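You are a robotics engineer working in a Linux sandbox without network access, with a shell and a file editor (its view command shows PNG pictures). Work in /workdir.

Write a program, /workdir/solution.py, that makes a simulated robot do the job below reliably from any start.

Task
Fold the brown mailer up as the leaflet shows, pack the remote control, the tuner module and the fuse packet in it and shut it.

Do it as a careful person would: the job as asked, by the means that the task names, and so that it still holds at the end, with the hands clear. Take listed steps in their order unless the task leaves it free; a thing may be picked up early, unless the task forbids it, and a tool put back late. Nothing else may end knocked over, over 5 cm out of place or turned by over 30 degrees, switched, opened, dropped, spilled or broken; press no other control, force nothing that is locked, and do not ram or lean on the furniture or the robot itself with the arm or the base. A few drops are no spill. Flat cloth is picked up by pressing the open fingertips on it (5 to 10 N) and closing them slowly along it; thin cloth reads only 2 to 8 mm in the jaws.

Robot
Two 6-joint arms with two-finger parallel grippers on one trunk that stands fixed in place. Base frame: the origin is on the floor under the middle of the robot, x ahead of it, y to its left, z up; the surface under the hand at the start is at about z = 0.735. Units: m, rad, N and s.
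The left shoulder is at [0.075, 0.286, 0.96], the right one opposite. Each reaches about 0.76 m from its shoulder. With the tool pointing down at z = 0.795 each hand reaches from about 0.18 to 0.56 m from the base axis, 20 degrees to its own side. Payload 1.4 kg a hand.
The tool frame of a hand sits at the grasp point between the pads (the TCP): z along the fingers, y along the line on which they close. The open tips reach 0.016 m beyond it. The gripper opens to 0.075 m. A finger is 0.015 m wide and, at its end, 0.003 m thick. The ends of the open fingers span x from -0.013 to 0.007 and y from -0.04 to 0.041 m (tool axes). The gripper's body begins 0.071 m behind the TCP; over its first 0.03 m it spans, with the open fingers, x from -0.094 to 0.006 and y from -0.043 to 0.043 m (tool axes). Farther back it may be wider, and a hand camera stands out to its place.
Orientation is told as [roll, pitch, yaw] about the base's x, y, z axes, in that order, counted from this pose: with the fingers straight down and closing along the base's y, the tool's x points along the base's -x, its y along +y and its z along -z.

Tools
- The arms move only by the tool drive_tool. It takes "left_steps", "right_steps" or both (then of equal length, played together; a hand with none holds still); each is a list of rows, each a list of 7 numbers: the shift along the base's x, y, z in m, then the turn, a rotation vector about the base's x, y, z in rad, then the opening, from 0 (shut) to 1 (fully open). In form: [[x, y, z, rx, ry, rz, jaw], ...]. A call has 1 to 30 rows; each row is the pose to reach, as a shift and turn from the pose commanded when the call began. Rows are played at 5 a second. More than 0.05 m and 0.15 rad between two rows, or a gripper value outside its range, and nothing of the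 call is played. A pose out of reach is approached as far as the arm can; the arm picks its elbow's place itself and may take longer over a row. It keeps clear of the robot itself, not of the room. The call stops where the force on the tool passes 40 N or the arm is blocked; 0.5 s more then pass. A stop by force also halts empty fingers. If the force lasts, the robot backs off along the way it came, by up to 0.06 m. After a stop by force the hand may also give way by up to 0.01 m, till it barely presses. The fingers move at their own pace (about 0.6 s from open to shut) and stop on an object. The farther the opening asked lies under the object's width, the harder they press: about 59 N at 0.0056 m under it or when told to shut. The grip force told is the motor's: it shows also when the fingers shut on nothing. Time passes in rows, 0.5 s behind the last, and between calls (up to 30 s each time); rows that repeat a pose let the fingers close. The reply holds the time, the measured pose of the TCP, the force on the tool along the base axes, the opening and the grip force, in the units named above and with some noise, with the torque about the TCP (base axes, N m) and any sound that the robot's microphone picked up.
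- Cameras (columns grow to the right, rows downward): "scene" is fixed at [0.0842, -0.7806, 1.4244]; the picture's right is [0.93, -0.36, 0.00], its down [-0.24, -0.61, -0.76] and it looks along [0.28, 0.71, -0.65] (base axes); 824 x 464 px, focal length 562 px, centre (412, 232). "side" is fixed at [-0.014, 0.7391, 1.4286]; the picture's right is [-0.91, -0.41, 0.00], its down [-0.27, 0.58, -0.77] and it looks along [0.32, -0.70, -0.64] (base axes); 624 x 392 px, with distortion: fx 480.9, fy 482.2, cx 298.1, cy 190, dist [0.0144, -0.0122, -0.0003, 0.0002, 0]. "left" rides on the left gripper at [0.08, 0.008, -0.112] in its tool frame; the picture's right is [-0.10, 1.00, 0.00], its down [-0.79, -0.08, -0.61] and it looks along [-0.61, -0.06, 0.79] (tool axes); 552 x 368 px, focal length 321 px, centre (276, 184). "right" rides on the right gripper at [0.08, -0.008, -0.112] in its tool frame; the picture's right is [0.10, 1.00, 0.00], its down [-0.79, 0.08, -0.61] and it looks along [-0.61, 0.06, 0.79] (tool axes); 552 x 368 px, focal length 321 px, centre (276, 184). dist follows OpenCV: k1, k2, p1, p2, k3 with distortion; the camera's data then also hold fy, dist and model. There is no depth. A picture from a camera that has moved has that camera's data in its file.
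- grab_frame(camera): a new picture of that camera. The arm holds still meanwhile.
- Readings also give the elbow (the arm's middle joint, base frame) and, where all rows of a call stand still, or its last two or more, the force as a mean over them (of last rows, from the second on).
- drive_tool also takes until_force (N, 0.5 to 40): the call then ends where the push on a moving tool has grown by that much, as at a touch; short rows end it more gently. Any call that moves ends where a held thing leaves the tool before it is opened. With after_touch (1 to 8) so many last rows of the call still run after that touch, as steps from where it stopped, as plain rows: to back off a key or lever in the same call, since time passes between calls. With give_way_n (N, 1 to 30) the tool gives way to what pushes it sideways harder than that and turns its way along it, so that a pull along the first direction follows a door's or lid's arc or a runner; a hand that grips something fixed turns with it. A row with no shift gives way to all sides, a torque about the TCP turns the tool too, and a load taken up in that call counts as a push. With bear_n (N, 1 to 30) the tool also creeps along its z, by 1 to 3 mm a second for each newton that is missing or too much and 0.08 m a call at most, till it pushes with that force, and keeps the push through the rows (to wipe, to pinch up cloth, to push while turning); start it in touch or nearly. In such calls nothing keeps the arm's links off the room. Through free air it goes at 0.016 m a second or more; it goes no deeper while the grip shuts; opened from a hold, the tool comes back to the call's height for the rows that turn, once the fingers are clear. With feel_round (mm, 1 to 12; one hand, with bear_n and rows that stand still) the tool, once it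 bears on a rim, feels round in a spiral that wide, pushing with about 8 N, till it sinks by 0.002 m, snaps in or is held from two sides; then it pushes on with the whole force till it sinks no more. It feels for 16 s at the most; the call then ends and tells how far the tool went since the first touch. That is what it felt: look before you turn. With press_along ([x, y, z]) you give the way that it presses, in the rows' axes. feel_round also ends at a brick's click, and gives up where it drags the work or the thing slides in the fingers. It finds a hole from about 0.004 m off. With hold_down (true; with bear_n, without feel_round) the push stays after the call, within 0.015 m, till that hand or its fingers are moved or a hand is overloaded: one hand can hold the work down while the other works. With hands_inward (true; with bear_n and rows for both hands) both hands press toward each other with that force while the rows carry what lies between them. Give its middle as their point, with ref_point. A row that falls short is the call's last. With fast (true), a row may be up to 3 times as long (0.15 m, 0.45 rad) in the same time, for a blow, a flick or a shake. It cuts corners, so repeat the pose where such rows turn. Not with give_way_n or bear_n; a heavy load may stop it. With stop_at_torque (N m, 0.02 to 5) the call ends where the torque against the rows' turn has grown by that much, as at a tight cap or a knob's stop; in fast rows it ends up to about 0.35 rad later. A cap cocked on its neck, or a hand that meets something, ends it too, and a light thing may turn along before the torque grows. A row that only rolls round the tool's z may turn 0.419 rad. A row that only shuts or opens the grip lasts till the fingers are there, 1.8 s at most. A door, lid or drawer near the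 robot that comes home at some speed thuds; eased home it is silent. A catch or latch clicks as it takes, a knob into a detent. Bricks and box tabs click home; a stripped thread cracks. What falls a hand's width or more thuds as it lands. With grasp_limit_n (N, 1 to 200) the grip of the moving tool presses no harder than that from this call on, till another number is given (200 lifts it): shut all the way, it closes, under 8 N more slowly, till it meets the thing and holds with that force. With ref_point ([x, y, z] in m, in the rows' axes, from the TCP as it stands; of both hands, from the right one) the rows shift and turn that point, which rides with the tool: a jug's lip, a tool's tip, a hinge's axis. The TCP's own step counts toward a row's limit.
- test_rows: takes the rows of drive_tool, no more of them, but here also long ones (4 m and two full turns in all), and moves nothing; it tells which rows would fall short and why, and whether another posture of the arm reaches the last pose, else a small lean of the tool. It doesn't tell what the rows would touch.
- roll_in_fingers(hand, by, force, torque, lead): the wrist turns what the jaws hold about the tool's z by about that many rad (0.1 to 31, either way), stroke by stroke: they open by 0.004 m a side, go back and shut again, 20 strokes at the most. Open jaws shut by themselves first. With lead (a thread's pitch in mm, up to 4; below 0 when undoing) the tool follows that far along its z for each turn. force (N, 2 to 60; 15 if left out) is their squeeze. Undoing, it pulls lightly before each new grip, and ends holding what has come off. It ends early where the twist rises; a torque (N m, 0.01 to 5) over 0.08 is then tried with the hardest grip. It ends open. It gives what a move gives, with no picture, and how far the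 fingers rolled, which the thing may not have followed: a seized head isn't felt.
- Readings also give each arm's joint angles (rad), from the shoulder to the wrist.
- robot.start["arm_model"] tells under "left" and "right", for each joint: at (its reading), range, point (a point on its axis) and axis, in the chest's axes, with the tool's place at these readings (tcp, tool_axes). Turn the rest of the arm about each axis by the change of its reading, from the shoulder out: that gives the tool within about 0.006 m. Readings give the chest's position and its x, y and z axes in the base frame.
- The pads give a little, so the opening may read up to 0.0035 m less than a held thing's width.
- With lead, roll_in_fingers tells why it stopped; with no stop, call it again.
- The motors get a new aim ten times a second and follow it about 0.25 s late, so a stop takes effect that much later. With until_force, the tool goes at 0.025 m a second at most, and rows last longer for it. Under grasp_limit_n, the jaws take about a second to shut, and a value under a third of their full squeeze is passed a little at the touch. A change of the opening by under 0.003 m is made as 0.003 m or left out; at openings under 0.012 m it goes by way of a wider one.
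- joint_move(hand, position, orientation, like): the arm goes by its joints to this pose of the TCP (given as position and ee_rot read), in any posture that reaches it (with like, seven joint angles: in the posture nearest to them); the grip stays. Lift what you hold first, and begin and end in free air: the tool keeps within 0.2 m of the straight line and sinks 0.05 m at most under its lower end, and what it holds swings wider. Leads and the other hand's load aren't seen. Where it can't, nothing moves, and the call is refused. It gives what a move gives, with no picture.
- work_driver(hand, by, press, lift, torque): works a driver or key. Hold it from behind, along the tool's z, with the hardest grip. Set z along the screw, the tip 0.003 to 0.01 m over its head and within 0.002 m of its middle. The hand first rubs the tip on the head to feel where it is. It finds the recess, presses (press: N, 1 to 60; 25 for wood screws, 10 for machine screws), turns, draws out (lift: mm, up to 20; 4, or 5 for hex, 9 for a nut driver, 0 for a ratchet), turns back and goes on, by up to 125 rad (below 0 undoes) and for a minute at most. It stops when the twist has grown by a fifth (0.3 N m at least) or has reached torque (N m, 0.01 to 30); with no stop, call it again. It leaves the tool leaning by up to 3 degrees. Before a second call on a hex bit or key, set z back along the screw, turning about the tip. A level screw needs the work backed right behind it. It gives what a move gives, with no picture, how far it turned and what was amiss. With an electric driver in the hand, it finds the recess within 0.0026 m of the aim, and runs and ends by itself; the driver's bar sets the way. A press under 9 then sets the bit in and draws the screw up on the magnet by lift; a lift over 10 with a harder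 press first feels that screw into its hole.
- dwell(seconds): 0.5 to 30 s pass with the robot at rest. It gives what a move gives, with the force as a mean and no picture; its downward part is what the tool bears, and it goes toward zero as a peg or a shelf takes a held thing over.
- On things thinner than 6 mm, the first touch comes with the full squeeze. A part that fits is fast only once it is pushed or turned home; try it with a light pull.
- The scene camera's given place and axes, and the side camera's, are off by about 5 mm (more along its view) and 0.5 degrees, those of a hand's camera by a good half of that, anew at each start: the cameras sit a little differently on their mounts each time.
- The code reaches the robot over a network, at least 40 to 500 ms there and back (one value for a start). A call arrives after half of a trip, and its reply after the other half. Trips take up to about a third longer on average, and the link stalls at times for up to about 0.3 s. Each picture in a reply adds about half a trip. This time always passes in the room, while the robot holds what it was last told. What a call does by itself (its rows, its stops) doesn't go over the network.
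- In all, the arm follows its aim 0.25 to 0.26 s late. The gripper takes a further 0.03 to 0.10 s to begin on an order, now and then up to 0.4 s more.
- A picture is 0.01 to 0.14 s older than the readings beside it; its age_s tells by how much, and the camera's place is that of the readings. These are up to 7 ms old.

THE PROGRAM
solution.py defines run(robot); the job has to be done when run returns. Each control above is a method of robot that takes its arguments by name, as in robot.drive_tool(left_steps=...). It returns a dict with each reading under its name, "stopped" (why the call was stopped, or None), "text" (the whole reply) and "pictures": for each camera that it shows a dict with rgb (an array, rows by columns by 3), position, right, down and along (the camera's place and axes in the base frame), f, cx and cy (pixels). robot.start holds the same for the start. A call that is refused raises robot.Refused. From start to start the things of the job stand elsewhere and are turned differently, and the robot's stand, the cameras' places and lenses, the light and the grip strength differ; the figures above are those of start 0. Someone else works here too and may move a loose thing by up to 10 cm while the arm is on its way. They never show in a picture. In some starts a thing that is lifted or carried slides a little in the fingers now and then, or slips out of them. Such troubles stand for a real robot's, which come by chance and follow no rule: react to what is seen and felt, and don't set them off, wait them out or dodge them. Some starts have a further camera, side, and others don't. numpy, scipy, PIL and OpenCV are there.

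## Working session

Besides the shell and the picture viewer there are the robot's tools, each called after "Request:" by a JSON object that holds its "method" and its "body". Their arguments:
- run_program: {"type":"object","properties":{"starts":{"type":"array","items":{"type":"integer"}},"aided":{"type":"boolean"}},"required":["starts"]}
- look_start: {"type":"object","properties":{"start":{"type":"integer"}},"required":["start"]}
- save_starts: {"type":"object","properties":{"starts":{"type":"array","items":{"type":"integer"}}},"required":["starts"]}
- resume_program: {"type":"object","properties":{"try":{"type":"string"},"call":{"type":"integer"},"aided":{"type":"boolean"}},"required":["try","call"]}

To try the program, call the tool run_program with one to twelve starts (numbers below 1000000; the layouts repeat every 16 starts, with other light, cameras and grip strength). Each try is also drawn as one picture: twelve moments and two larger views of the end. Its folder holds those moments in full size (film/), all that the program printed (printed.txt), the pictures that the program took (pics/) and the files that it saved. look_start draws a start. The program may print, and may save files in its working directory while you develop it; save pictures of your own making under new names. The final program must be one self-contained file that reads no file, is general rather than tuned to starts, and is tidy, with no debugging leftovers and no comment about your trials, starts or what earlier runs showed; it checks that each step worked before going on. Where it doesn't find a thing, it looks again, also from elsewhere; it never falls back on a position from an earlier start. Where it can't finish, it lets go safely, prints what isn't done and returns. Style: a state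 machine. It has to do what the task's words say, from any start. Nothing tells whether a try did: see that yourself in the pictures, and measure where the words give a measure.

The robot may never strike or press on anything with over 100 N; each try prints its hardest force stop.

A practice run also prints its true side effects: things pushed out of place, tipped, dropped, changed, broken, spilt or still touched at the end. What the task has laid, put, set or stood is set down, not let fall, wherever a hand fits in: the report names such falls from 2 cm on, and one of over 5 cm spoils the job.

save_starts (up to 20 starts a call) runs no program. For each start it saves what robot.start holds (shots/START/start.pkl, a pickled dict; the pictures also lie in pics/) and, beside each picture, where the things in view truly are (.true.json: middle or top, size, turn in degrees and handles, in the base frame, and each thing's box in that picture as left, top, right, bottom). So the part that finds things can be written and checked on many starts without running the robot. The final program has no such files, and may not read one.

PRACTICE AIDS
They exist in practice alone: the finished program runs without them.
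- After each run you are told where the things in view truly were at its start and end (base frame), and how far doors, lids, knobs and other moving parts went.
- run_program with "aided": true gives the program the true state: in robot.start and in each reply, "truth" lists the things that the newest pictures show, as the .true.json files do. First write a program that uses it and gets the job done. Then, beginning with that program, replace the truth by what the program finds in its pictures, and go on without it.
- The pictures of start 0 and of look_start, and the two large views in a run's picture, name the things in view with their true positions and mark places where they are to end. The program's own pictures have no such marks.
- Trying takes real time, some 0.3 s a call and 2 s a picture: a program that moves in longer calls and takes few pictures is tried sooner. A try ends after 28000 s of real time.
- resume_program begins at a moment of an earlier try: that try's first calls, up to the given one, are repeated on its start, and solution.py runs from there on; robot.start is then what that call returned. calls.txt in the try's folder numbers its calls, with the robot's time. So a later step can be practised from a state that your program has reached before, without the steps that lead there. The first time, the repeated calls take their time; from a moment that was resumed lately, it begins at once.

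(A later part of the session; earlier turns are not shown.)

```bash
cd /workdir; ls; wc -l dev/*.py; ls runs | tail -30
```

```text
dev
m_scene.png
pics
runs
shots
solution.py
start0
t1.py
t2.py
v.png
v2.png
  235 dev/arm.py
   24 dev/ba.py
   25 dev/dbg.py
   26 dev/em.py
   26 dev/em2.py
   47 dev/exp1.py
   34 dev/exp2.py
   52 dev/exp3.py
   64 dev/exp4.py
   15 dev/fake.py
   62 dev/fit0.py
   19 dev/fr.py
  101 dev/kin.py
   20 dev/mosaic.py
   53 dev/mot0.py
   17 dev/tv.py
  166 dev/vis.py
  986 total
002_start0
003_start0
003_start8
004_start8
006_start11
006_start12
006_start13
006_start5
006_start7
006_start8
007_start0
007_start11
007_start12
007_start13
007_start5
007_start6
007_start7
007_start8
```

```bash
cd /workdir/dev; cat kin.py arm.py
```

```text
import numpy as np
import cv2
from scipy.spatial.transform import Rotation as Rot

HANDS = ("left", "right")
SIDE = {"left": 1.0, "right": -1.0}
DOWN = np.diag([-1.0, 1.0, -1.0])
WRIST_TO_TCP = np.array([0.044, 0.0, 0.1663])
Q_LOW = np.array([-2.58, -1.535, -1.15, -3.106, -1.535, -2.059])
Q_HIGH = np.array([2.58, 2.059, 1.483, -0.035, 1.535, 2.059])


def rx(a):
    c, s = np.cos(a), np.sin(a)
    return np.array([[1, 0, 0], [0, c, -s], [0, s, c]])


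def ry(a):
    c, s = np.cos(a), np.sin(a)
    return np.array([[c, 0, s], [0, 1, 0], [-s, 0, c]])


def rz(a):
    c, s = np.cos(a), np.sin(a)
    return np.array([[c, -s, 0], [s, c, 0], [0, 0, 1]])


def rexp(v):
    return cv2.Rodrigues(np.asarray(v, float))[0]


def rlog(R):
    v = np.array([R[2, 1] - R[1, 2], R[0, 2] - R[2, 0], R[1, 0] - R[0, 1]]) / 2
    sine = np.linalg.norm(v)
    return v * np.arctan2(sine, (np.trace(R) - 1) / 2) / sine if sine > 1e-12 else v


def unit(v):
    v = np.asarray(v, float)
    return v / np.linalg.norm(v)


def joints_from_reading(hand, a):
    s = SIDE[hand]
    return np.array([-s * a[0], a[1], a[3] - np.pi / 2, a[4] - np.pi / 2, s * (a[5] - np.pi / 2), s * a[6]])


def chain(hand, q):
    """Points and axes of the six joints, and the tool's position and axes."""
    R1 = rz(q[0])
    p1 = np.array([0.06, 0.3 * SIDE[hand], 0.96])
    p2 = p1 + 0.02 * R1[:, 0]
    p3 = p2 + R1 @ ry(q[1]) @ [0, 0, 0.264]
    p4 = p3 + R1 @ ry(q[1] + q[2]) @ [0.245, 0, 0.06]
    R4 = R1 @ ry(q[1] + q[2] + q[3])
    p5 = p4 - 0.074 * R4[:, 2]
    R5 = R4 @ rx(q[4])
    R = R5 @ rz(q[5]) @ DOWN
    axes = np.array([R1[:, 2], R1[:, 1], R1[:, 1], R1[:, 1], R4[:, 0], R5[:, 2]])
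    return np.array([p1, p2, p3, p4, p5, p5]), axes, p5 + R @ WRIST_TO_TCP, R


def fk(hand, q):
    return chain(hand, q)[2:]


def ik(hand, p, R):
    """Joint angles for a TCP pose, or None where the arm is too short for it."""
    w = p - R @ WRIST_TO_TCP - [0.06, 0.3 * SIDE[hand], 0.96]
    q1 = np.arctan2(w[1], w[0])
    M = rz(-q1) @ R @ DOWN
    q5 = -np.arcsin(np.clip(M[1, 2], -1, 1))
    pitch = np.arctan2(M[0, 2], M[2, 2])
    q6 = np.arctan2(M[1, 0], M[1, 1])
    r = np.hypot(w[0], w[1]) - 0.02 + 0.074 * np.sin(pitch)
    z = w[2] + 0.074 * np.cos(pitch)
    upper, fore, d = 0.264, np.hypot(0.245, 0.06), np.hypot(r, z)
    if not 0.1 < d < upper + fore - 0.002:
        return None
    bend = np.arccos((d * d - upper ** 2 - fore ** 2) / (2 * upper * fore))
    q2 = np.arctan2(r, z) - np.arctan2(fore * np.sin(bend), upper + fore * np.cos(bend))
    q3 = bend - np.arctan2(0.245, 0.06)
    return np.array([q1, q2, q3, pitch - q2 - q3, q5, q6])


def gravity_torque(points, axes, R):
    """Torque of the arm's own weight about each joint."""
    links = ((1.47, (points[1] + points[2]) / 2), (0.98, (points[2] + points[3]) / 2),
             (0.47, 0.3 * points[3] + 0.7 * points[4]), (0.9, points[4] + 0.06 * R[:, 2]))
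    torque = np.zeros(6)
    for j in range(1, 5):
        lever = sum(m * (c - points[j]) for m, c in links[j - 1:])
        torque[j] = 9.81 * (lever[0] * axes[j, 1] - lever[1] * axes[j, 0])
    return torque


def tool(z, x):
    """Tool axes with the fingers along z and the camera's side toward x."""
    z = unit(z)
    x = unit(np.asarray(x, float) - z * np.dot(x, z))
    return np.array([x, np.cross(z, x), z]).T


# ---------------------------------------------------------------- the arms
STIFFNESS = np.array([80.0, 80.0, 80.0, 10.0, 10.0, 10.0])
PLAY = np.array([0.007, 0.010, 0.010, 0.022, 0.020, 0.021])
PLAY_PER_LOAD = np.array([0, 0.0021, 0.0021, 0, 0, 0])
BACKLASH = 0.0022
TIP = np.array([0.0, 0.0, 0.015])
ERROR_SPREAD = np.array([0.008, 0.012, 0.012, 0.06, 0.04, 0.04, 0.03, 0.03, 0.012] + [0.004] * 3 + [0.005] * 3)


class Trouble(Exception):
    """A step cannot go on as planned."""


class Way:
    """A waypoint of the fingertips in the mailer's frame; axes and opening carry over where left out."""

    def __init__(self, p=None, R=None, gap=None, force=(0, 0, 0), speed=0.12, swing=False, rows=1):
        self.p, self.R, self.gap, self.force = p, R, gap, np.array(force, float)
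        self.speed, self.swing, self.rows = speed, swing, rows


class Arm:
    """One arm: the errors of its readings, and the commands that bring the fingertips where they are wanted."""

    def __init__(self, hand, start):
        self.hand, self.side = hand, SIDE[hand]
        self.errors, self.sights, self.mount_seen = np.zeros(15), [], None
        self.read(start)
        self.restart(self.q)
        self.gap = self.gap_read
        p, R = fk(hand, self.q)
        view = View(start["pictures"][hand])
        self.mount_p, self.mount_R = R.T @ (view.C - p), R.T @ view.R

    def read(self, reply):
        self.q = joints_from_reading(self.hand, reply[self.hand + "_joint angles"])
        self.gap_read = reply[self.hand + "_finger_gap"]
        self.force_read = np.array(reply[self.hand + "_contact_force"])

    def restart(self, q):
        self.command, self.aim, self.heading, self.force = q, q, np.zeros(6), np.zeros(3)

    def tcp(self, q, errors=None):
        errors = self.errors if errors is None else errors
        p, R = fk(self.hand, q + errors[:6])
        return p + errors[6:9], R

    def tip(self, q=None):
        p, R = self.tcp(self.q - BACKLASH * self.heading if q is None else q)
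        return p + R @ TIP, R

    def solve(self, p, R, margin=0.03):
        q = ik(self.hand, p - R @ TIP - self.errors[6:9], R)
        if q is None:
            return None
        q = q - self.errors[:6]
        return q if np.all(q > Q_LOW + margin) and np.all(q < Q_HIGH - margin) else None

    def camera(self, q, errors):
        p, R = self.tcp(q, errors)
        return p + R @ (self.mount_p + errors[9:12]), R @ rexp(errors[12:]) @ self.mount_R

    def learn(self, view, info):
        """Refits the errors of the readings with one more measured place of the hand's camera."""
        spread = np.linalg.inv(info) + np.diag(np.repeat([0.0012, 0.004], 3) ** 2)
        self.sights.append((view.q, view.C, view.R, np.linalg.cholesky(np.linalg.inv(spread)).T))
        self.refit()

    def refit(self):
        def misses(errors):
            out = [errors / ERROR_SPREAD]
            if self.mount_seen is not None:
                out.append((self.mount_p + errors[9:12] - self.mount_seen) / 0.0007)
            for q, C, R, weight in self.sights:
                C_model, R_model = self.camera(q, errors)
                out.append(weight @ np.append(C_model - C, rlog(R_model @ R.T)))
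            return np.concatenate(out)

        self.errors = least_squares(misses, self.errors, x_scale=ERROR_SPREAD, loss="soft_l1", f_scale=2.5,
                                    max_nfev=8).x

    def lead(self, q, force):
        """The command that brings the soft, rubbing joints to q while the fingertips push with force."""
        self.heading = np.clip(self.heading + (q - self.aim) / 0.002, -1, 1)
        self.aim, self.force = q, force
        points, axes, p, R = chain(self.hand, q + self.errors[:6])
        push = np.cross(p + R @ TIP - points, force)
        push = (push * axes).sum(1)
        play = PLAY + BACKLASH + PLAY_PER_LOAD * np.abs(push - gravity_torque(points, axes, R))
        command = np.clip(q + play * self.heading + push / STIFFNESS, Q_LOW + 0.012, Q_HIGH - 0.012)
        return command


class Rig:
    """Both arms and the cameras, worked in the frame of the mailer."""

    def __init__(self, robot):
        self.robot = robot
        self.arms = {hand: Arm(hand, robot.start) for hand in HANDS}
        self.pose = np.array([0.38, 0.0, 0.0])
        self.fixed = {}
        self.heard = ""

    def take(self, reply):
        for arm in self.arms.values():
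            arm.read(reply)
        self.heard += reply["text"]
        return reply

    def resync(self, hand, lift=0.0):
        """Gives the arm a known command again, at the place where it stands."""
        arm = self.arms[hand]
        p, R = fk(hand, np.clip(arm.q, Q_LOW + 0.06, Q_HIGH - 0.06))
        p = p + [0, 0, lift]
        self.take(self.robot.joint_move(hand=hand, position=p.tolist(),
                                        orientation=Rot.from_matrix(R @ DOWN).as_euler("xyz").tolist()))
        arm.restart(ik(hand, p, R))

    def at(self, hand, aimed=False):
        """Place and axes of a hand's fingertips in the mailer's frame, as read or as last aimed."""
        arm, (origin, B) = self.arms[hand], place(self.pose)
        p, R = arm.tip(arm.aim if aimed else None)
        return B.T @ (p - origin), B.T @ R

    def reaches(self, hand, p, R, margin=0.06):
        origin, B = place(self.pose)
        return self.arms[hand].solve(B @ p + origin, B @ R, margin) is not None

    def stretch(self, arm, way, state):
        """The straight piece from state to a waypoint: its rows needed, its sampler and its end."""
        origin, B = place(self.pose)
        q0, force0, gap0 = state
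        p0, R0 = arm.tip(q0)
        p1 = p0 if way.p is None else B @ way.p + origin
        R1 = R0 if way.R is None else B @ way.R
        force1, gap1, turn = B @ way.force, gap0 if way.gap is None else way.gap, rlog(R1 @ R0.T)

        def joints(u):
            q = arm.solve(p0 + u * (p1 - p0), rexp(u * turn) @ R0, -0.1)
            if q is None:
                raise Trouble(f"the {arm.hand} hand does not reach")
            return q

        q1 = joints(1)

        def sampler(u):
            return q0 + u * (q1 - q0) if way.swing else joints(u), force0 + u * (force1 - force0), gap0 + u * (gap1 - gap0)

        rows = max(way.rows, 5 * np.linalg.norm(p1 - p0) / way.speed, np.linalg.norm(turn) / 0.135)
        return int(np.ceil(rows)), sampler, (q1, force1, gap1)

    def move(self, ways, **options):
        """Takes the hands through their waypoints, which they pass together."""
        arms = [self.arms[hand] for hand in ways]
        states = {arm: (arm.aim, arm.force, arm.gap) for arm in arms}
        samples = []
        for k in range(max(map(len, ways.values()))):
            pieces = [self.stretch(arm, (ways[arm.hand][k:] or [Way(force=rz(-self.pose[2]) @ states[arm][1])])[0],
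                                   states[arm]) for arm in arms]
            n = max(piece[0] for piece in pieces)
            samples += [[piece[1]((i + 1) / n) for piece in pieces] for i in range(n)]
            states = {arm: piece[2] for arm, piece in zip(arms, pieces)}
        rows, last = [], [arm.command for arm in arms]
        for sample in samples:
            commands = [arm.lead(q, force) for arm, (q, force, _) in zip(arms, sample)]
            n = 1 + int(max(row_size(arm.hand, a, b) for arm, a, b in zip(arms, last, commands)))
            rows += [[(a + (b - a) * (i + 1) / n, s[2]) for a, b, s in zip(last, commands, sample)] for i in range(n)]
            last = commands
        for first in range(0, len(rows), 30):
            steps = {}
            for j, arm in enumerate(arms):
                p0, R0 = fk(arm.hand, arm.command)
                steps[arm.hand + "_steps"] = []
                for row in rows[first:first + 30]:
                    arm.command, arm.gap = row[j]
                    p, R = fk(arm.hand, arm.command)
                    steps[arm.hand + "_steps"].append([*(p - p0).tolist(), *rlog(R @ R0.T).tolist(),
                                                       float(np.clip(arm.gap / 0.075, 0, 1))])
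            reply = self.take(self.robot.drive_tool(**steps, **options))
            if reply["stopped"] or "out of reach" in reply["text"]:
                for arm in arms:
                    arm.restart(arm.q)
                raise Trouble("a move was cut short")

    def look(self, camera):
        view = View(self.robot.grab_frame(camera=camera)["pictures"][camera])
        if camera in self.arms:
            arm = self.arms[camera]
            R = view.R @ arm.mount_R.T
            q = ik(camera, view.C - R @ arm.mount_p, R)
            arm.q = arm.q if q is None else q
            view.q = arm.q - BACKLASH * arm.heading
            view.C, view.R = arm.camera(view.q, arm.errors)
            view.hide_gripper(*arm.tcp(view.q), arm.gap_read, 24 if arm.mount_seen is None else 8)
        elif camera in self.fixed:
            view.C, view.R = self.fixed[camera]
        return view

    def calibrate(self):
        views = [View(p) for name, p in self.robot.start["pictures"].items() if name not in HANDS]
        self.pose, score = search_blank(views[:1], (0.4, 0), 0.25, np.radians(np.arange(-24, 25, 3)))
        for hand in HANDS:
            self.resync(hand)
        seen = {hand: [] for hand in HANDS}
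        back = np.array([0.36 - self.pose[0], -self.pose[1], 0]) * 0.6
        for p, z, x in (((0.0, 0.14, 0.17), (0.1, -0.15, -1), (-1, 0.7, 0)),
                        ((-0.02, 0.10, 0.11), (0.0, -0.8, -1), (-1, 0, 0)),
                        ((0.08, 0.11, 0.11), (0.5, -0.5, -1), (-0.4, 1, 0)),
                        ((0.03, 0.15, 0.12), (-0.05, -0.2, -1), (0.3, 1, 0))):
            ways = {}
            for hand in HANDS:
                m = np.array([1, SIDE[hand], 1])
                ways[hand] = [Way(p * m + back, tool(z * m, x * m), 0.075, speed=0.22, swing=True)]
            self.move(ways)
            for hand, arm in self.arms.items():
                view = self.look(hand)
                seen[hand].append(view)
                if len(arm.sights) < 2:
                    found, _ = search_blank([view], self.pose[:2], 0.08, self.pose[2] + np.radians(np.arange(-9, 10, 3)))
                    (o1, B1), (o0, B0) = place(found), place(self.pose)
                    view.C, view.R = B0 @ B1.T @ (view.C - o1) + o0, B0 @ B1.T @ view.R
                info = fit_camera(view, self.pose, (24, 16, 10, 6, 4, 3, 2, 2))
                if info is not None:
                    arm.learn(view, info)
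        for hand, arm in self.arms.items():
            arm.mount_seen = find_tips(seen[hand], arm.mount_p, arm.mount_R)
            arm.refit()


def row_size(hand, a, b):
    """The step between two commands, as a share of the longest row allowed."""
    (p0, R0), (p1, R1) = fk(hand, a), fk(hand, b)
    return max(np.linalg.norm(p1 - p0) / 0.048, np.linalg.norm(rlog(R1 @ R0.T)) / 0.146)
```

```bash
cd /workdir/dev; cat vis.py dbg.py exp4.py fake.py
```

```text
# ---------------------------------------------------------------- pictures of the flat blank
from scipy.ndimage import gaussian_filter1d
from scipy.optimize import least_squares

BOARD_Z = 0.746
CARD = 0.003
OUTLINE = 1e-3 * np.array([
    (-127, 11), (-127, 95), (-124, 95), (-124, 121), (-109, 146), (-62, 146), (-59, 143), (-59, 98), (-57, 98),
    (-57, 169), (-52.7, 169), (-52.7, 176), (-50, 244), (-39, 244), (-38, 247), (-20, 247), (-19, 244), (19, 244),
    (20, 247), (38, 247), (39, 244), (50, 244), (52.7, 176), (52.7, 169), (57, 169), (57, 98), (59, 98), (59, 143),
    (62, 146), (109, 146), (124, 121), (124, 95), (127, 95), (129, 88), (131.5, 102), (138, 115), (155, 135),
    (176, 149), (207, 149), (230, 87), (237, 87), (237, 83), (283, 83), (295, 78), (301, 65), (301, 0)])
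FINGER = 1e-3 * np.array([(8, 0, 15), (-6, 0, 15), (8, 2, 15), (-6, 2, 15), (10, 23, -53), (10, 23, -75),
                          (10, 0, -75), (-60, 0, -75), (-60, 23, -75)])
PALM = 1e-3 * np.array([(x, y, z) for x in (12, -94) for y in (-62, 62) for z in (-64, -100)])
SEEN_TIP = np.array([0.0055, 0.0380, 0.0125])


class View:
    """A picture with its camera; for a hand's camera also the pixels that the gripper hides."""

    def __init__(self, picture):
        self.rgb = picture["rgb"]
        self.C = np.array(picture["position"], float)
        u, _, v = np.linalg.svd(np.array([picture["right"], picture["down"], picture["along"]], float).T)
        self.R = u @ v
        self.f = np.array([picture["f"], picture.get("fy", picture["f"])], float)
        self.c = np.array([picture["cx"], picture["cy"]], float) - 0.5
        self.dist = np.array(picture.get("dist", np.zeros(5)), float)
        self.smooth = cv2.GaussianBlur(self.rgb.astype(np.float32), (0, 0), 0.7)
        self.brown = self.smooth[..., 0] - self.smooth[..., 2]
        self.free = np.ones(self.rgb.shape[:2], np.float32)

    def project(self, P):
        X = (P - self.C) @ self.R
        xy = X[..., :2] / np.maximum(X[..., 2:], 1e-3)
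        r2 = np.minimum((xy ** 2).sum(-1, keepdims=True), 1.5)
        return xy * (1 + self.dist[0] * r2 + self.dist[1] * r2 ** 2) * self.f + self.c

    def ray(self, uv):
        xy = (np.asarray(uv, float) - self.c) / self.f
        return np.concatenate([xy, np.ones_like(xy[..., :1])], -1) @ self.R.T

    @staticmethod
    def sample(image, uv):
        return cv2.remap(image, np.clip(uv, -1e4, 1e4).astype(np.float32), None, cv2.INTER_LINEAR)

    def hide(self, points, margin):
        hull = cv2.convexHull(np.clip(self.project(points), -5e3, 5e3).round().astype(np.int32))
        cv2.fillConvexPoly(self.free, hull, 0)
        cv2.polylines(self.free, [hull], True, 0, 2 * margin)

    def hide_gripper(self, p, R, gap, margin):
        for s in (1, -1):
            self.hide(((FINGER + [0, gap / 2, 0]) * [1, s, 1]) @ R.T + p, margin)
        self.hide(PALM @ R.T + p, margin)


def outline_points():
    """Points along the flat blank's rim with their outward normals, without the narrow cuts."""
    points, normals = [], []
    for s in (1, -1):
        rim = OUTLINE * [1, s]
        for a, b in zip(rim[:-1], rim[1:]):
            length, t = np.linalg.norm(b - a), unit(b - a)
            for u in np.arange(0.003, length - 0.002, 0.004):
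                p = a + t * u
                if not (0.056 < abs(p[0]) < 0.0605 and abs(p[1]) < 0.152):
                    points.append([p[0], p[1], CARD])
                    normals.append([-s * t[1], s * t[0], 0])
    return np.array(points), np.array(normals)


RIM, RIM_NORMAL = outline_points()


def place(pose):
    """Origin and axes of the mailer's frame for a pose (x, y, yaw)."""
    return np.array([pose[0], pose[1], BOARD_Z]), rz(pose[2])


def search_blank(views, centre, reach, yaws):
    """Best pose of the flat blank within reach of centre, and how much of its rim shows there."""
    cell, half = 0.003, 112
    n = half + int(reach / cell)
    gx, gy = np.meshgrid(*[c + cell * np.arange(-n, n + 1) for c in centre], indexing="ij")
    ground = np.stack([gx, gy, np.full_like(gx, BOARD_Z + CARD)], -1)
    contrast = 0
    for view in views:
        uv = view.project(ground)
        free = (view.sample(view.free, uv) > 0.99).astype(np.float32)
        tint = view.sample(view.brown / (view.smooth[..., 0] + 60), uv)
        around = cv2.GaussianBlur(tint * free, (0, 0), 4) / (cv2.GaussianBlur(free, (0, 0), 4) + 1e-4)
        contrast = contrast + np.tanh((tint - around) / 0.06) * free
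    best = (-1, None)
    for yaw in yaws:
        rim = np.vstack([OUTLINE, OUTLINE[::-1] * [1, -1]]) @ rz(yaw)[:2, :2].T
        shape = np.zeros((2 * half + 1,) * 2, np.float32)
        cv2.fillPoly(shape, [((rim[:, ::-1] / cell + half) * 16).round().astype(np.int32)], 1, shift=4)
        shape -= cv2.GaussianBlur(shape, (0, 0), 3)
        score = cv2.matchTemplate(contrast, shape / np.abs(shape).sum(), cv2.TM_CCORR)
        i, j = np.unravel_index(score.argmax(), score.shape)
        if score[i, j] > best[0]:
            best = (score[i, j], np.array([gx[i + half, 0], gy[0, j + half], yaw]))
    return best[1], best[0]


def fit_camera(view, pose, reaches, loose=(0.03, 0.1)):
    """Moves the view's camera till the flat blank's rim fits; gives the fit's information matrix or None."""
    origin, B = place(pose)
    P, N = RIM @ B.T + origin, RIM_NORMAL @ B.T
    prior, moved = np.diag(np.repeat(loose, 3) ** -2.0), np.zeros(6)
    for reach in reaches:
        uv = view.project(P)
        n = (view.project(P + 1e-4 * np.cross(N, [0, 0, 1])) - uv)[:, ::-1] * [1, -1]
        n /= np.linalg.norm(n, axis=1, keepdims=True) + 1e-12
        n *= np.sign(((view.project(P + 1e-4 * N) - uv) * n).sum(1, keepdims=True))
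        s = np.arange(-reach - 1, reach + 1.01, 0.25)
        line = uv[:, None] + n[:, None] * s[:, None]
        free = view.sample(view.free, line) > 0.99
        free = cv2.erode(free.astype(np.uint8), np.ones((1, 13), np.uint8))
        drop = -4 * gaussian_filter1d(view.sample(view.brown, line), 2.5, axis=1, order=1) * free
        k = (drop * np.exp(-0.3 * (s / reach) ** 2)).argmax(1)
        strength, shown = drop[np.arange(len(k)), k], free[:, len(s) // 2] > 0
        if shown.sum() < 40:
            return None
        ok = shown & (np.abs(s[k]) < reach) & (strength > max(2.0, 0.4 * np.percentile(strength[shown], 75)))
        shifts = [np.broadcast_to(e, P.shape) for e in np.eye(3)] + [np.cross(e, P - view.C) for e in np.eye(3)]
        J = np.array([((view.project(P - 1e-5 * d) - uv) * n).sum(1) * 1e5 for d in shifts]).T[ok]
        miss, step, scale = s[k][ok], np.zeros(6), max(reach / 5, 0.5)
        for spread in (3, 2, 1, 1):
            w = 1 / (1 + ((miss - J @ step) / (spread * scale)) ** 2) / (2.5 * scale) ** 2
            info = J.T @ (J * w[:, None]) + prior
            step = np.linalg.solve(info, J.T @ (w * miss) - prior @ moved)
        moved += step
        view.C, view.R = view.C + step[:3], rexp(step[3:]) @ view.R
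    good = (np.abs(miss - J @ step) < 1.0).sum()
    return info if good > max(60, 0.4 * shown.sum()) else None


def find_tips(views, mount_p, mount_R):
    """Where a hand's camera sits in its tool frame, from the open fingertips in several of its pictures."""
    card = np.max([v.brown / np.percentile(v.brown, 90) for v in views], axis=0)
    view, rows, aims = views[0], [], []
    for s in (1, -1):
        tip = SEEN_TIP * [1, s, 1]
        X = (np.array([tip, tip + [-0.006, 0.002 * s, -0.02]]) - mount_p) @ mount_R
        near, root = X[:, :2] / X[:, 2:] * view.f + view.c
        t = unit(near - root)
        a, b = np.meshgrid(np.arange(-45, 30, 0.25), np.arange(-35, 35.1, 0.5), indexing="ij")
        uv = near + a[..., None] * t + b[..., None] * [t[1], -t[0]]
        patch = View.sample(card, uv)
        labels = cv2.connectedComponents((patch < 0.55 * np.median(patch[-120:])).astype(np.uint8))[1]
        counts = np.bincount(labels[0], minlength=2)[1:]
        finger = labels == counts.argmax() + 1
        end = np.nonzero(finger.any(1))[0]
        if counts.max() == 0 or not 60 < end[-1] < len(patch) - 8:
            return None
        apex = uv[end[-1] - 6][finger[end[-1] - 6]].mean(0) + 1.5 * t
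        d = unit(mount_R @ np.append((apex - view.c) / view.f, 1))
        rows.append(np.eye(3) - np.outer(d, d))
        aims.append(rows[-1] @ tip)
    found = np.linalg.lstsq(np.vstack(rows), np.concatenate(aims), rcond=None)[0]
    return found if np.linalg.norm(found - mount_p) < 0.014 else None


import pickle,time
class Spy:
    """Development wrapper: logs every call with the truth."""
    def __init__(s,robot):
        s._r=robot;s.start=robot.start;s.Refused=robot.Refused;s.f=open('log.txt','w');s.p=open('log.pkl','wb');s.T={};s.t0=time.time();s.t=0;s._see(robot.start)
        pickle.dump(('start',{},robot.start),s.p)
    def _see(s,r):
        s.fresh={t['name'].replace('brown mailer ',''):t for t in r.get('truth',[])};s.T.update(s.fresh);s.t=r.get('t',s.t)
    def __getattr__(s,n):
        def f(**k):
            r=getattr(s._r,n)(**k);s._see(r);pickle.dump((n,k,r),s.p);s.p.flush()
            if n not in('grab_frame','test_rows'):
                ex=[l for l in r['text'].split('\n') if not l.startswith(('t:','left_','right_','chest','stop')) and 'allow a turn' not in l]
                if ex or r['stopped']: s.say('!',r['stopped'],ex)
            return r
        return f
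    def say(s,*a): print('%.0f'%s.t,*a,file=s.f,flush=True)
    def dump(s,tag,x): pickle.dump(('note',tag,x),s.p);s.p.flush()
    def angles(s): return ' '.join(''.join(w[0] for w in k.split())+'=%.0f'%t['now'] for k,t in s.fresh.items() if abs(t.get('now',0))>.6)
def mm(v): return '('+','.join('%.0f'%(x*1e3) for x in v)+')'
def note(g,h,tag):
    b=g.robot.T.get('brown mailer',{'centre':[0,0,0],'yaw':-90,'tilt':0})
    g.robot.say(tag,mm(g.at(h,True)[0]),mm(g.at(h)[0]),'F',mm(g.arms[h].force_read/1e3),mm(b['centre']),'%.0f'%(b['yaw']+90),g.robot.angles())
def run(robot):
    r=Spy(robot);g=Rig(r);L,R_='left','right'
    c0=np.array(r.T['brown mailer']['centre']);var={(360,5):0,(361,-5):1,(367,-20):2,(361,-2):3,(417,-20):4,(412,-28):5,(317,-20):6,(310,-45):7}[tuple((c0[:2]*1e3).round().astype(int))]
    g.calibrate()
    r.say([mm(a.errors[9:]) for a in g.arms.values()])
    Z=np.array([0,0,1.])
    def go(tag,*w,h=R_):
        try: g.move({h:list(w)})
        except Trouble as e: r.say('trouble',e)
        if tag: note(g,h,tag)
    def tl(d,tilt,xs): return tool(np.array([*d,0.])*np.sin(np.radians(tilt))-Z*np.cos(np.radians(tilt)),xs)
    def arc(h,d,r,a,off=.003): a=np.radians(a);d=np.array([*d,0.]);return np.array([*h,.0015])+(-d*np.cos(a)+Z*np.sin(a))*r+(-d*np.sin(a)-Z*np.cos(a))*off
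    def lift(tag,h,d,rad,R,top=50,F=5):
        D=np.array([*d,0.]);e=arc(h,d,rad,0,.0015)
        go(tag+' lift',Way(e-D*.012+Z*.03,R,0,speed=.2,swing=True),Way(e-D*.012,force=-2*Z,speed=.06),Way(e,force=D*F-2*Z,speed=.04),Way(force=D*F),
           *[Way(arc(h,d,rad,a,.0015),force=F*unit(arc(h,d,0,a)-arc(h,d,1,a+5*0))+Z*.7,speed=.04) for a in range(10,top+1,10)])
        go(tag+' off',Way(arc(h,d,rad,top)-D*.02),Way(e-D*.02+Z*.015))
    def fold(tag,h,d,rad,R,a0,top,wait=0,r1=None,F=0):
        D=np.array([*d,0.]);r1=r1 or rad-.012
        go(tag+str(top),Way(arc(h,d,rad+.012,a0,0),R),Way(arc(h,d,rad-.012,a0,0)),*[Way(arc(h,d,r1,a),speed=.08) for a in np.linspace(a0+15,top,int((top-a0)/18))],Way(force=-F*Z))
        if wait: g.take(r.dwell(seconds=wait));note(g,R_,'held')
        if top>150: g.look('scene')
        go('off',*[Way(arc(h,d,r1,a,.006)) for a in np.linspace(top,top*.4,5)[1:]],Way(arc(h,d,rad+.02,top*.35)))
    RH=tool([0,-.6,-1],[0,1,0])
    def hold(p): g.move({L:[Way([*p,.03],RH,.07,speed=.2,swing=True),Way([*p,.003],speed=.06),Way(force=[0,0,-10],rows=2)]})
    X=[-1,0,0];Y=(0,1);PX=(1,0);NY=[0,-1,0]
    hold((0,.06 if var in(0,1,3) else .16))
    if var==0:
        h=(-.085,-.095);lift('ear',h,Y,.051,tl(Y,-12,X));g.look('right')
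        for a0,top,w in((0,90,0),(20,90,0),(20,90,8),(20,135,0)): fold('ear',h,Y,.051,tl(Y,40,X),a0,top,w)
    if var==1:
        h=(.085,-.095);lift('ear',h,Y,.051,tl(Y,-12,X));g.look('right')
        for a0,top,w,F in((0,150,0,0),(40,178,0,1),(40,178,0,10)): fold('ear',h,Y,.051,tl(Y,40,X),a0,top,w,F=F)
        g.take(r.dwell(seconds=8));note(g,R_,'later')
    if var==2:
        h=(-.0565,-.04);lift('front',h,PX,.0705,tl(PX,-12,NY));g.look('right')
        for a0,top,w in((0,90,0),(20,135,0),(40,178,0)): fold('front',h,PX,.0705,tl(PX,35,NY),a0,top,w)
        g.look('scene');g.look('right')
    if var==3:
        h=(0,-.1725);lift('inner',h,Y,.0715,tl(Y,-12,X),60);g.look('right')
        fold('inner',h,Y,.0715,tl(Y,45,X),0,90)
        fold('outer',(0,-.098),Y,.0715,tl(Y,45,X),5,90)
        fold('outer',(0,-.098),Y,.0715,tl(Y,45,X),20,120)
        g.look('scene')
    if var==4:
        h=(-.0565,-.04);lift('front back-edge',h,PX,.0705,tl(PX,14,X));g.look('right')
        go('unhold',Way([0,.2,.08]),h=L)
        for a0,top,w in((0,90,0),(20,135,0),(40,178,0)): fold('front',h,PX,.0705,tl(PX,35,NY),a0,top,w)
    if var==5:
        h=(-.085,-.095);lift('ear -20',h,Y,.051,tl(Y,-20,X),70)
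        h=(.085,-.095);lift('ear -12 3N',h,Y,.051,tl(Y,-12,X),60,3)
        go('unhold',Way([0,.2,.08]),h=L)
        go('press',Way([0,-.03,.07]),Way([0,0,.02],tool([.2,.2,-1],[-1,0,0]),.07),Way([0,0,.003]),Way(force=-5*Z))
        go('drag',Way([-.07,.02,.003],force=[-2,0,-5],speed=.05));go('up',Way([-.07,0.02,.1]))
    if var in(6,7):
        x,y,rad=(.19,-.087,.062) if var==6 else (.095,-.095,.051)
        lift('wing',(x,y),Y,rad,tl(Y,-12,X));g.look('right')
        R=tl(Y,55,X)
        go('under',Way([x,y-rad-.012,.004],R),Way([x,y-rad+.018,.003],speed=.05))
        go('up',Way([x,y-.028,.025],speed=.05));go('in',Way([x-.003,y-.01,.04 if var==6 else .028],speed=.05));go('in',Way([x-.005,y+.02,.05 if var==6 else .03],speed=.05))
        g.look('right');g.look('scene')
        for a in(60,90,130):
            go(f'back{a}',*[Way(arc((.0565,-.06),(-1,0),.058,b,.008),tl(Y,55,X)) for b in(a-20,a)])
        go('off',Way([.11,-.06,.04]));g.look('scene')
import sys,os,pickle,json,glob,numpy as np
sys.path.insert(0,'/workdir');os.makedirs('/tmp/fake',exist_ok=True);os.chdir('/tmp/fake')
import solution as S
S.Arm.learn=lambda *a:None
class R:
    Refused=KeyError
    def __init__(s,n):
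        s.start=pickle.load(open(f'/workdir/shots/{n}/start.pkl','rb'));s.t=0
        s.start['truth']=sum([json.load(open(f))['things'] for f in glob.glob(f'/workdir/shots/{n}/pics/*.true.json')],[])
    def __getattr__(s,n):
        def f(**k):
            s.t+=(.3 if n in('grab_frame','test_rows') else .8)+.2*len(k.get('left_steps',k.get('right_steps',[])));return s.start
        return f
for n in sys.argv[1:]:
    r=R(n);S.run(r);print(n,'ok',round(r.t),[l for l in open('log.txt') if 'trouble' in l])
```

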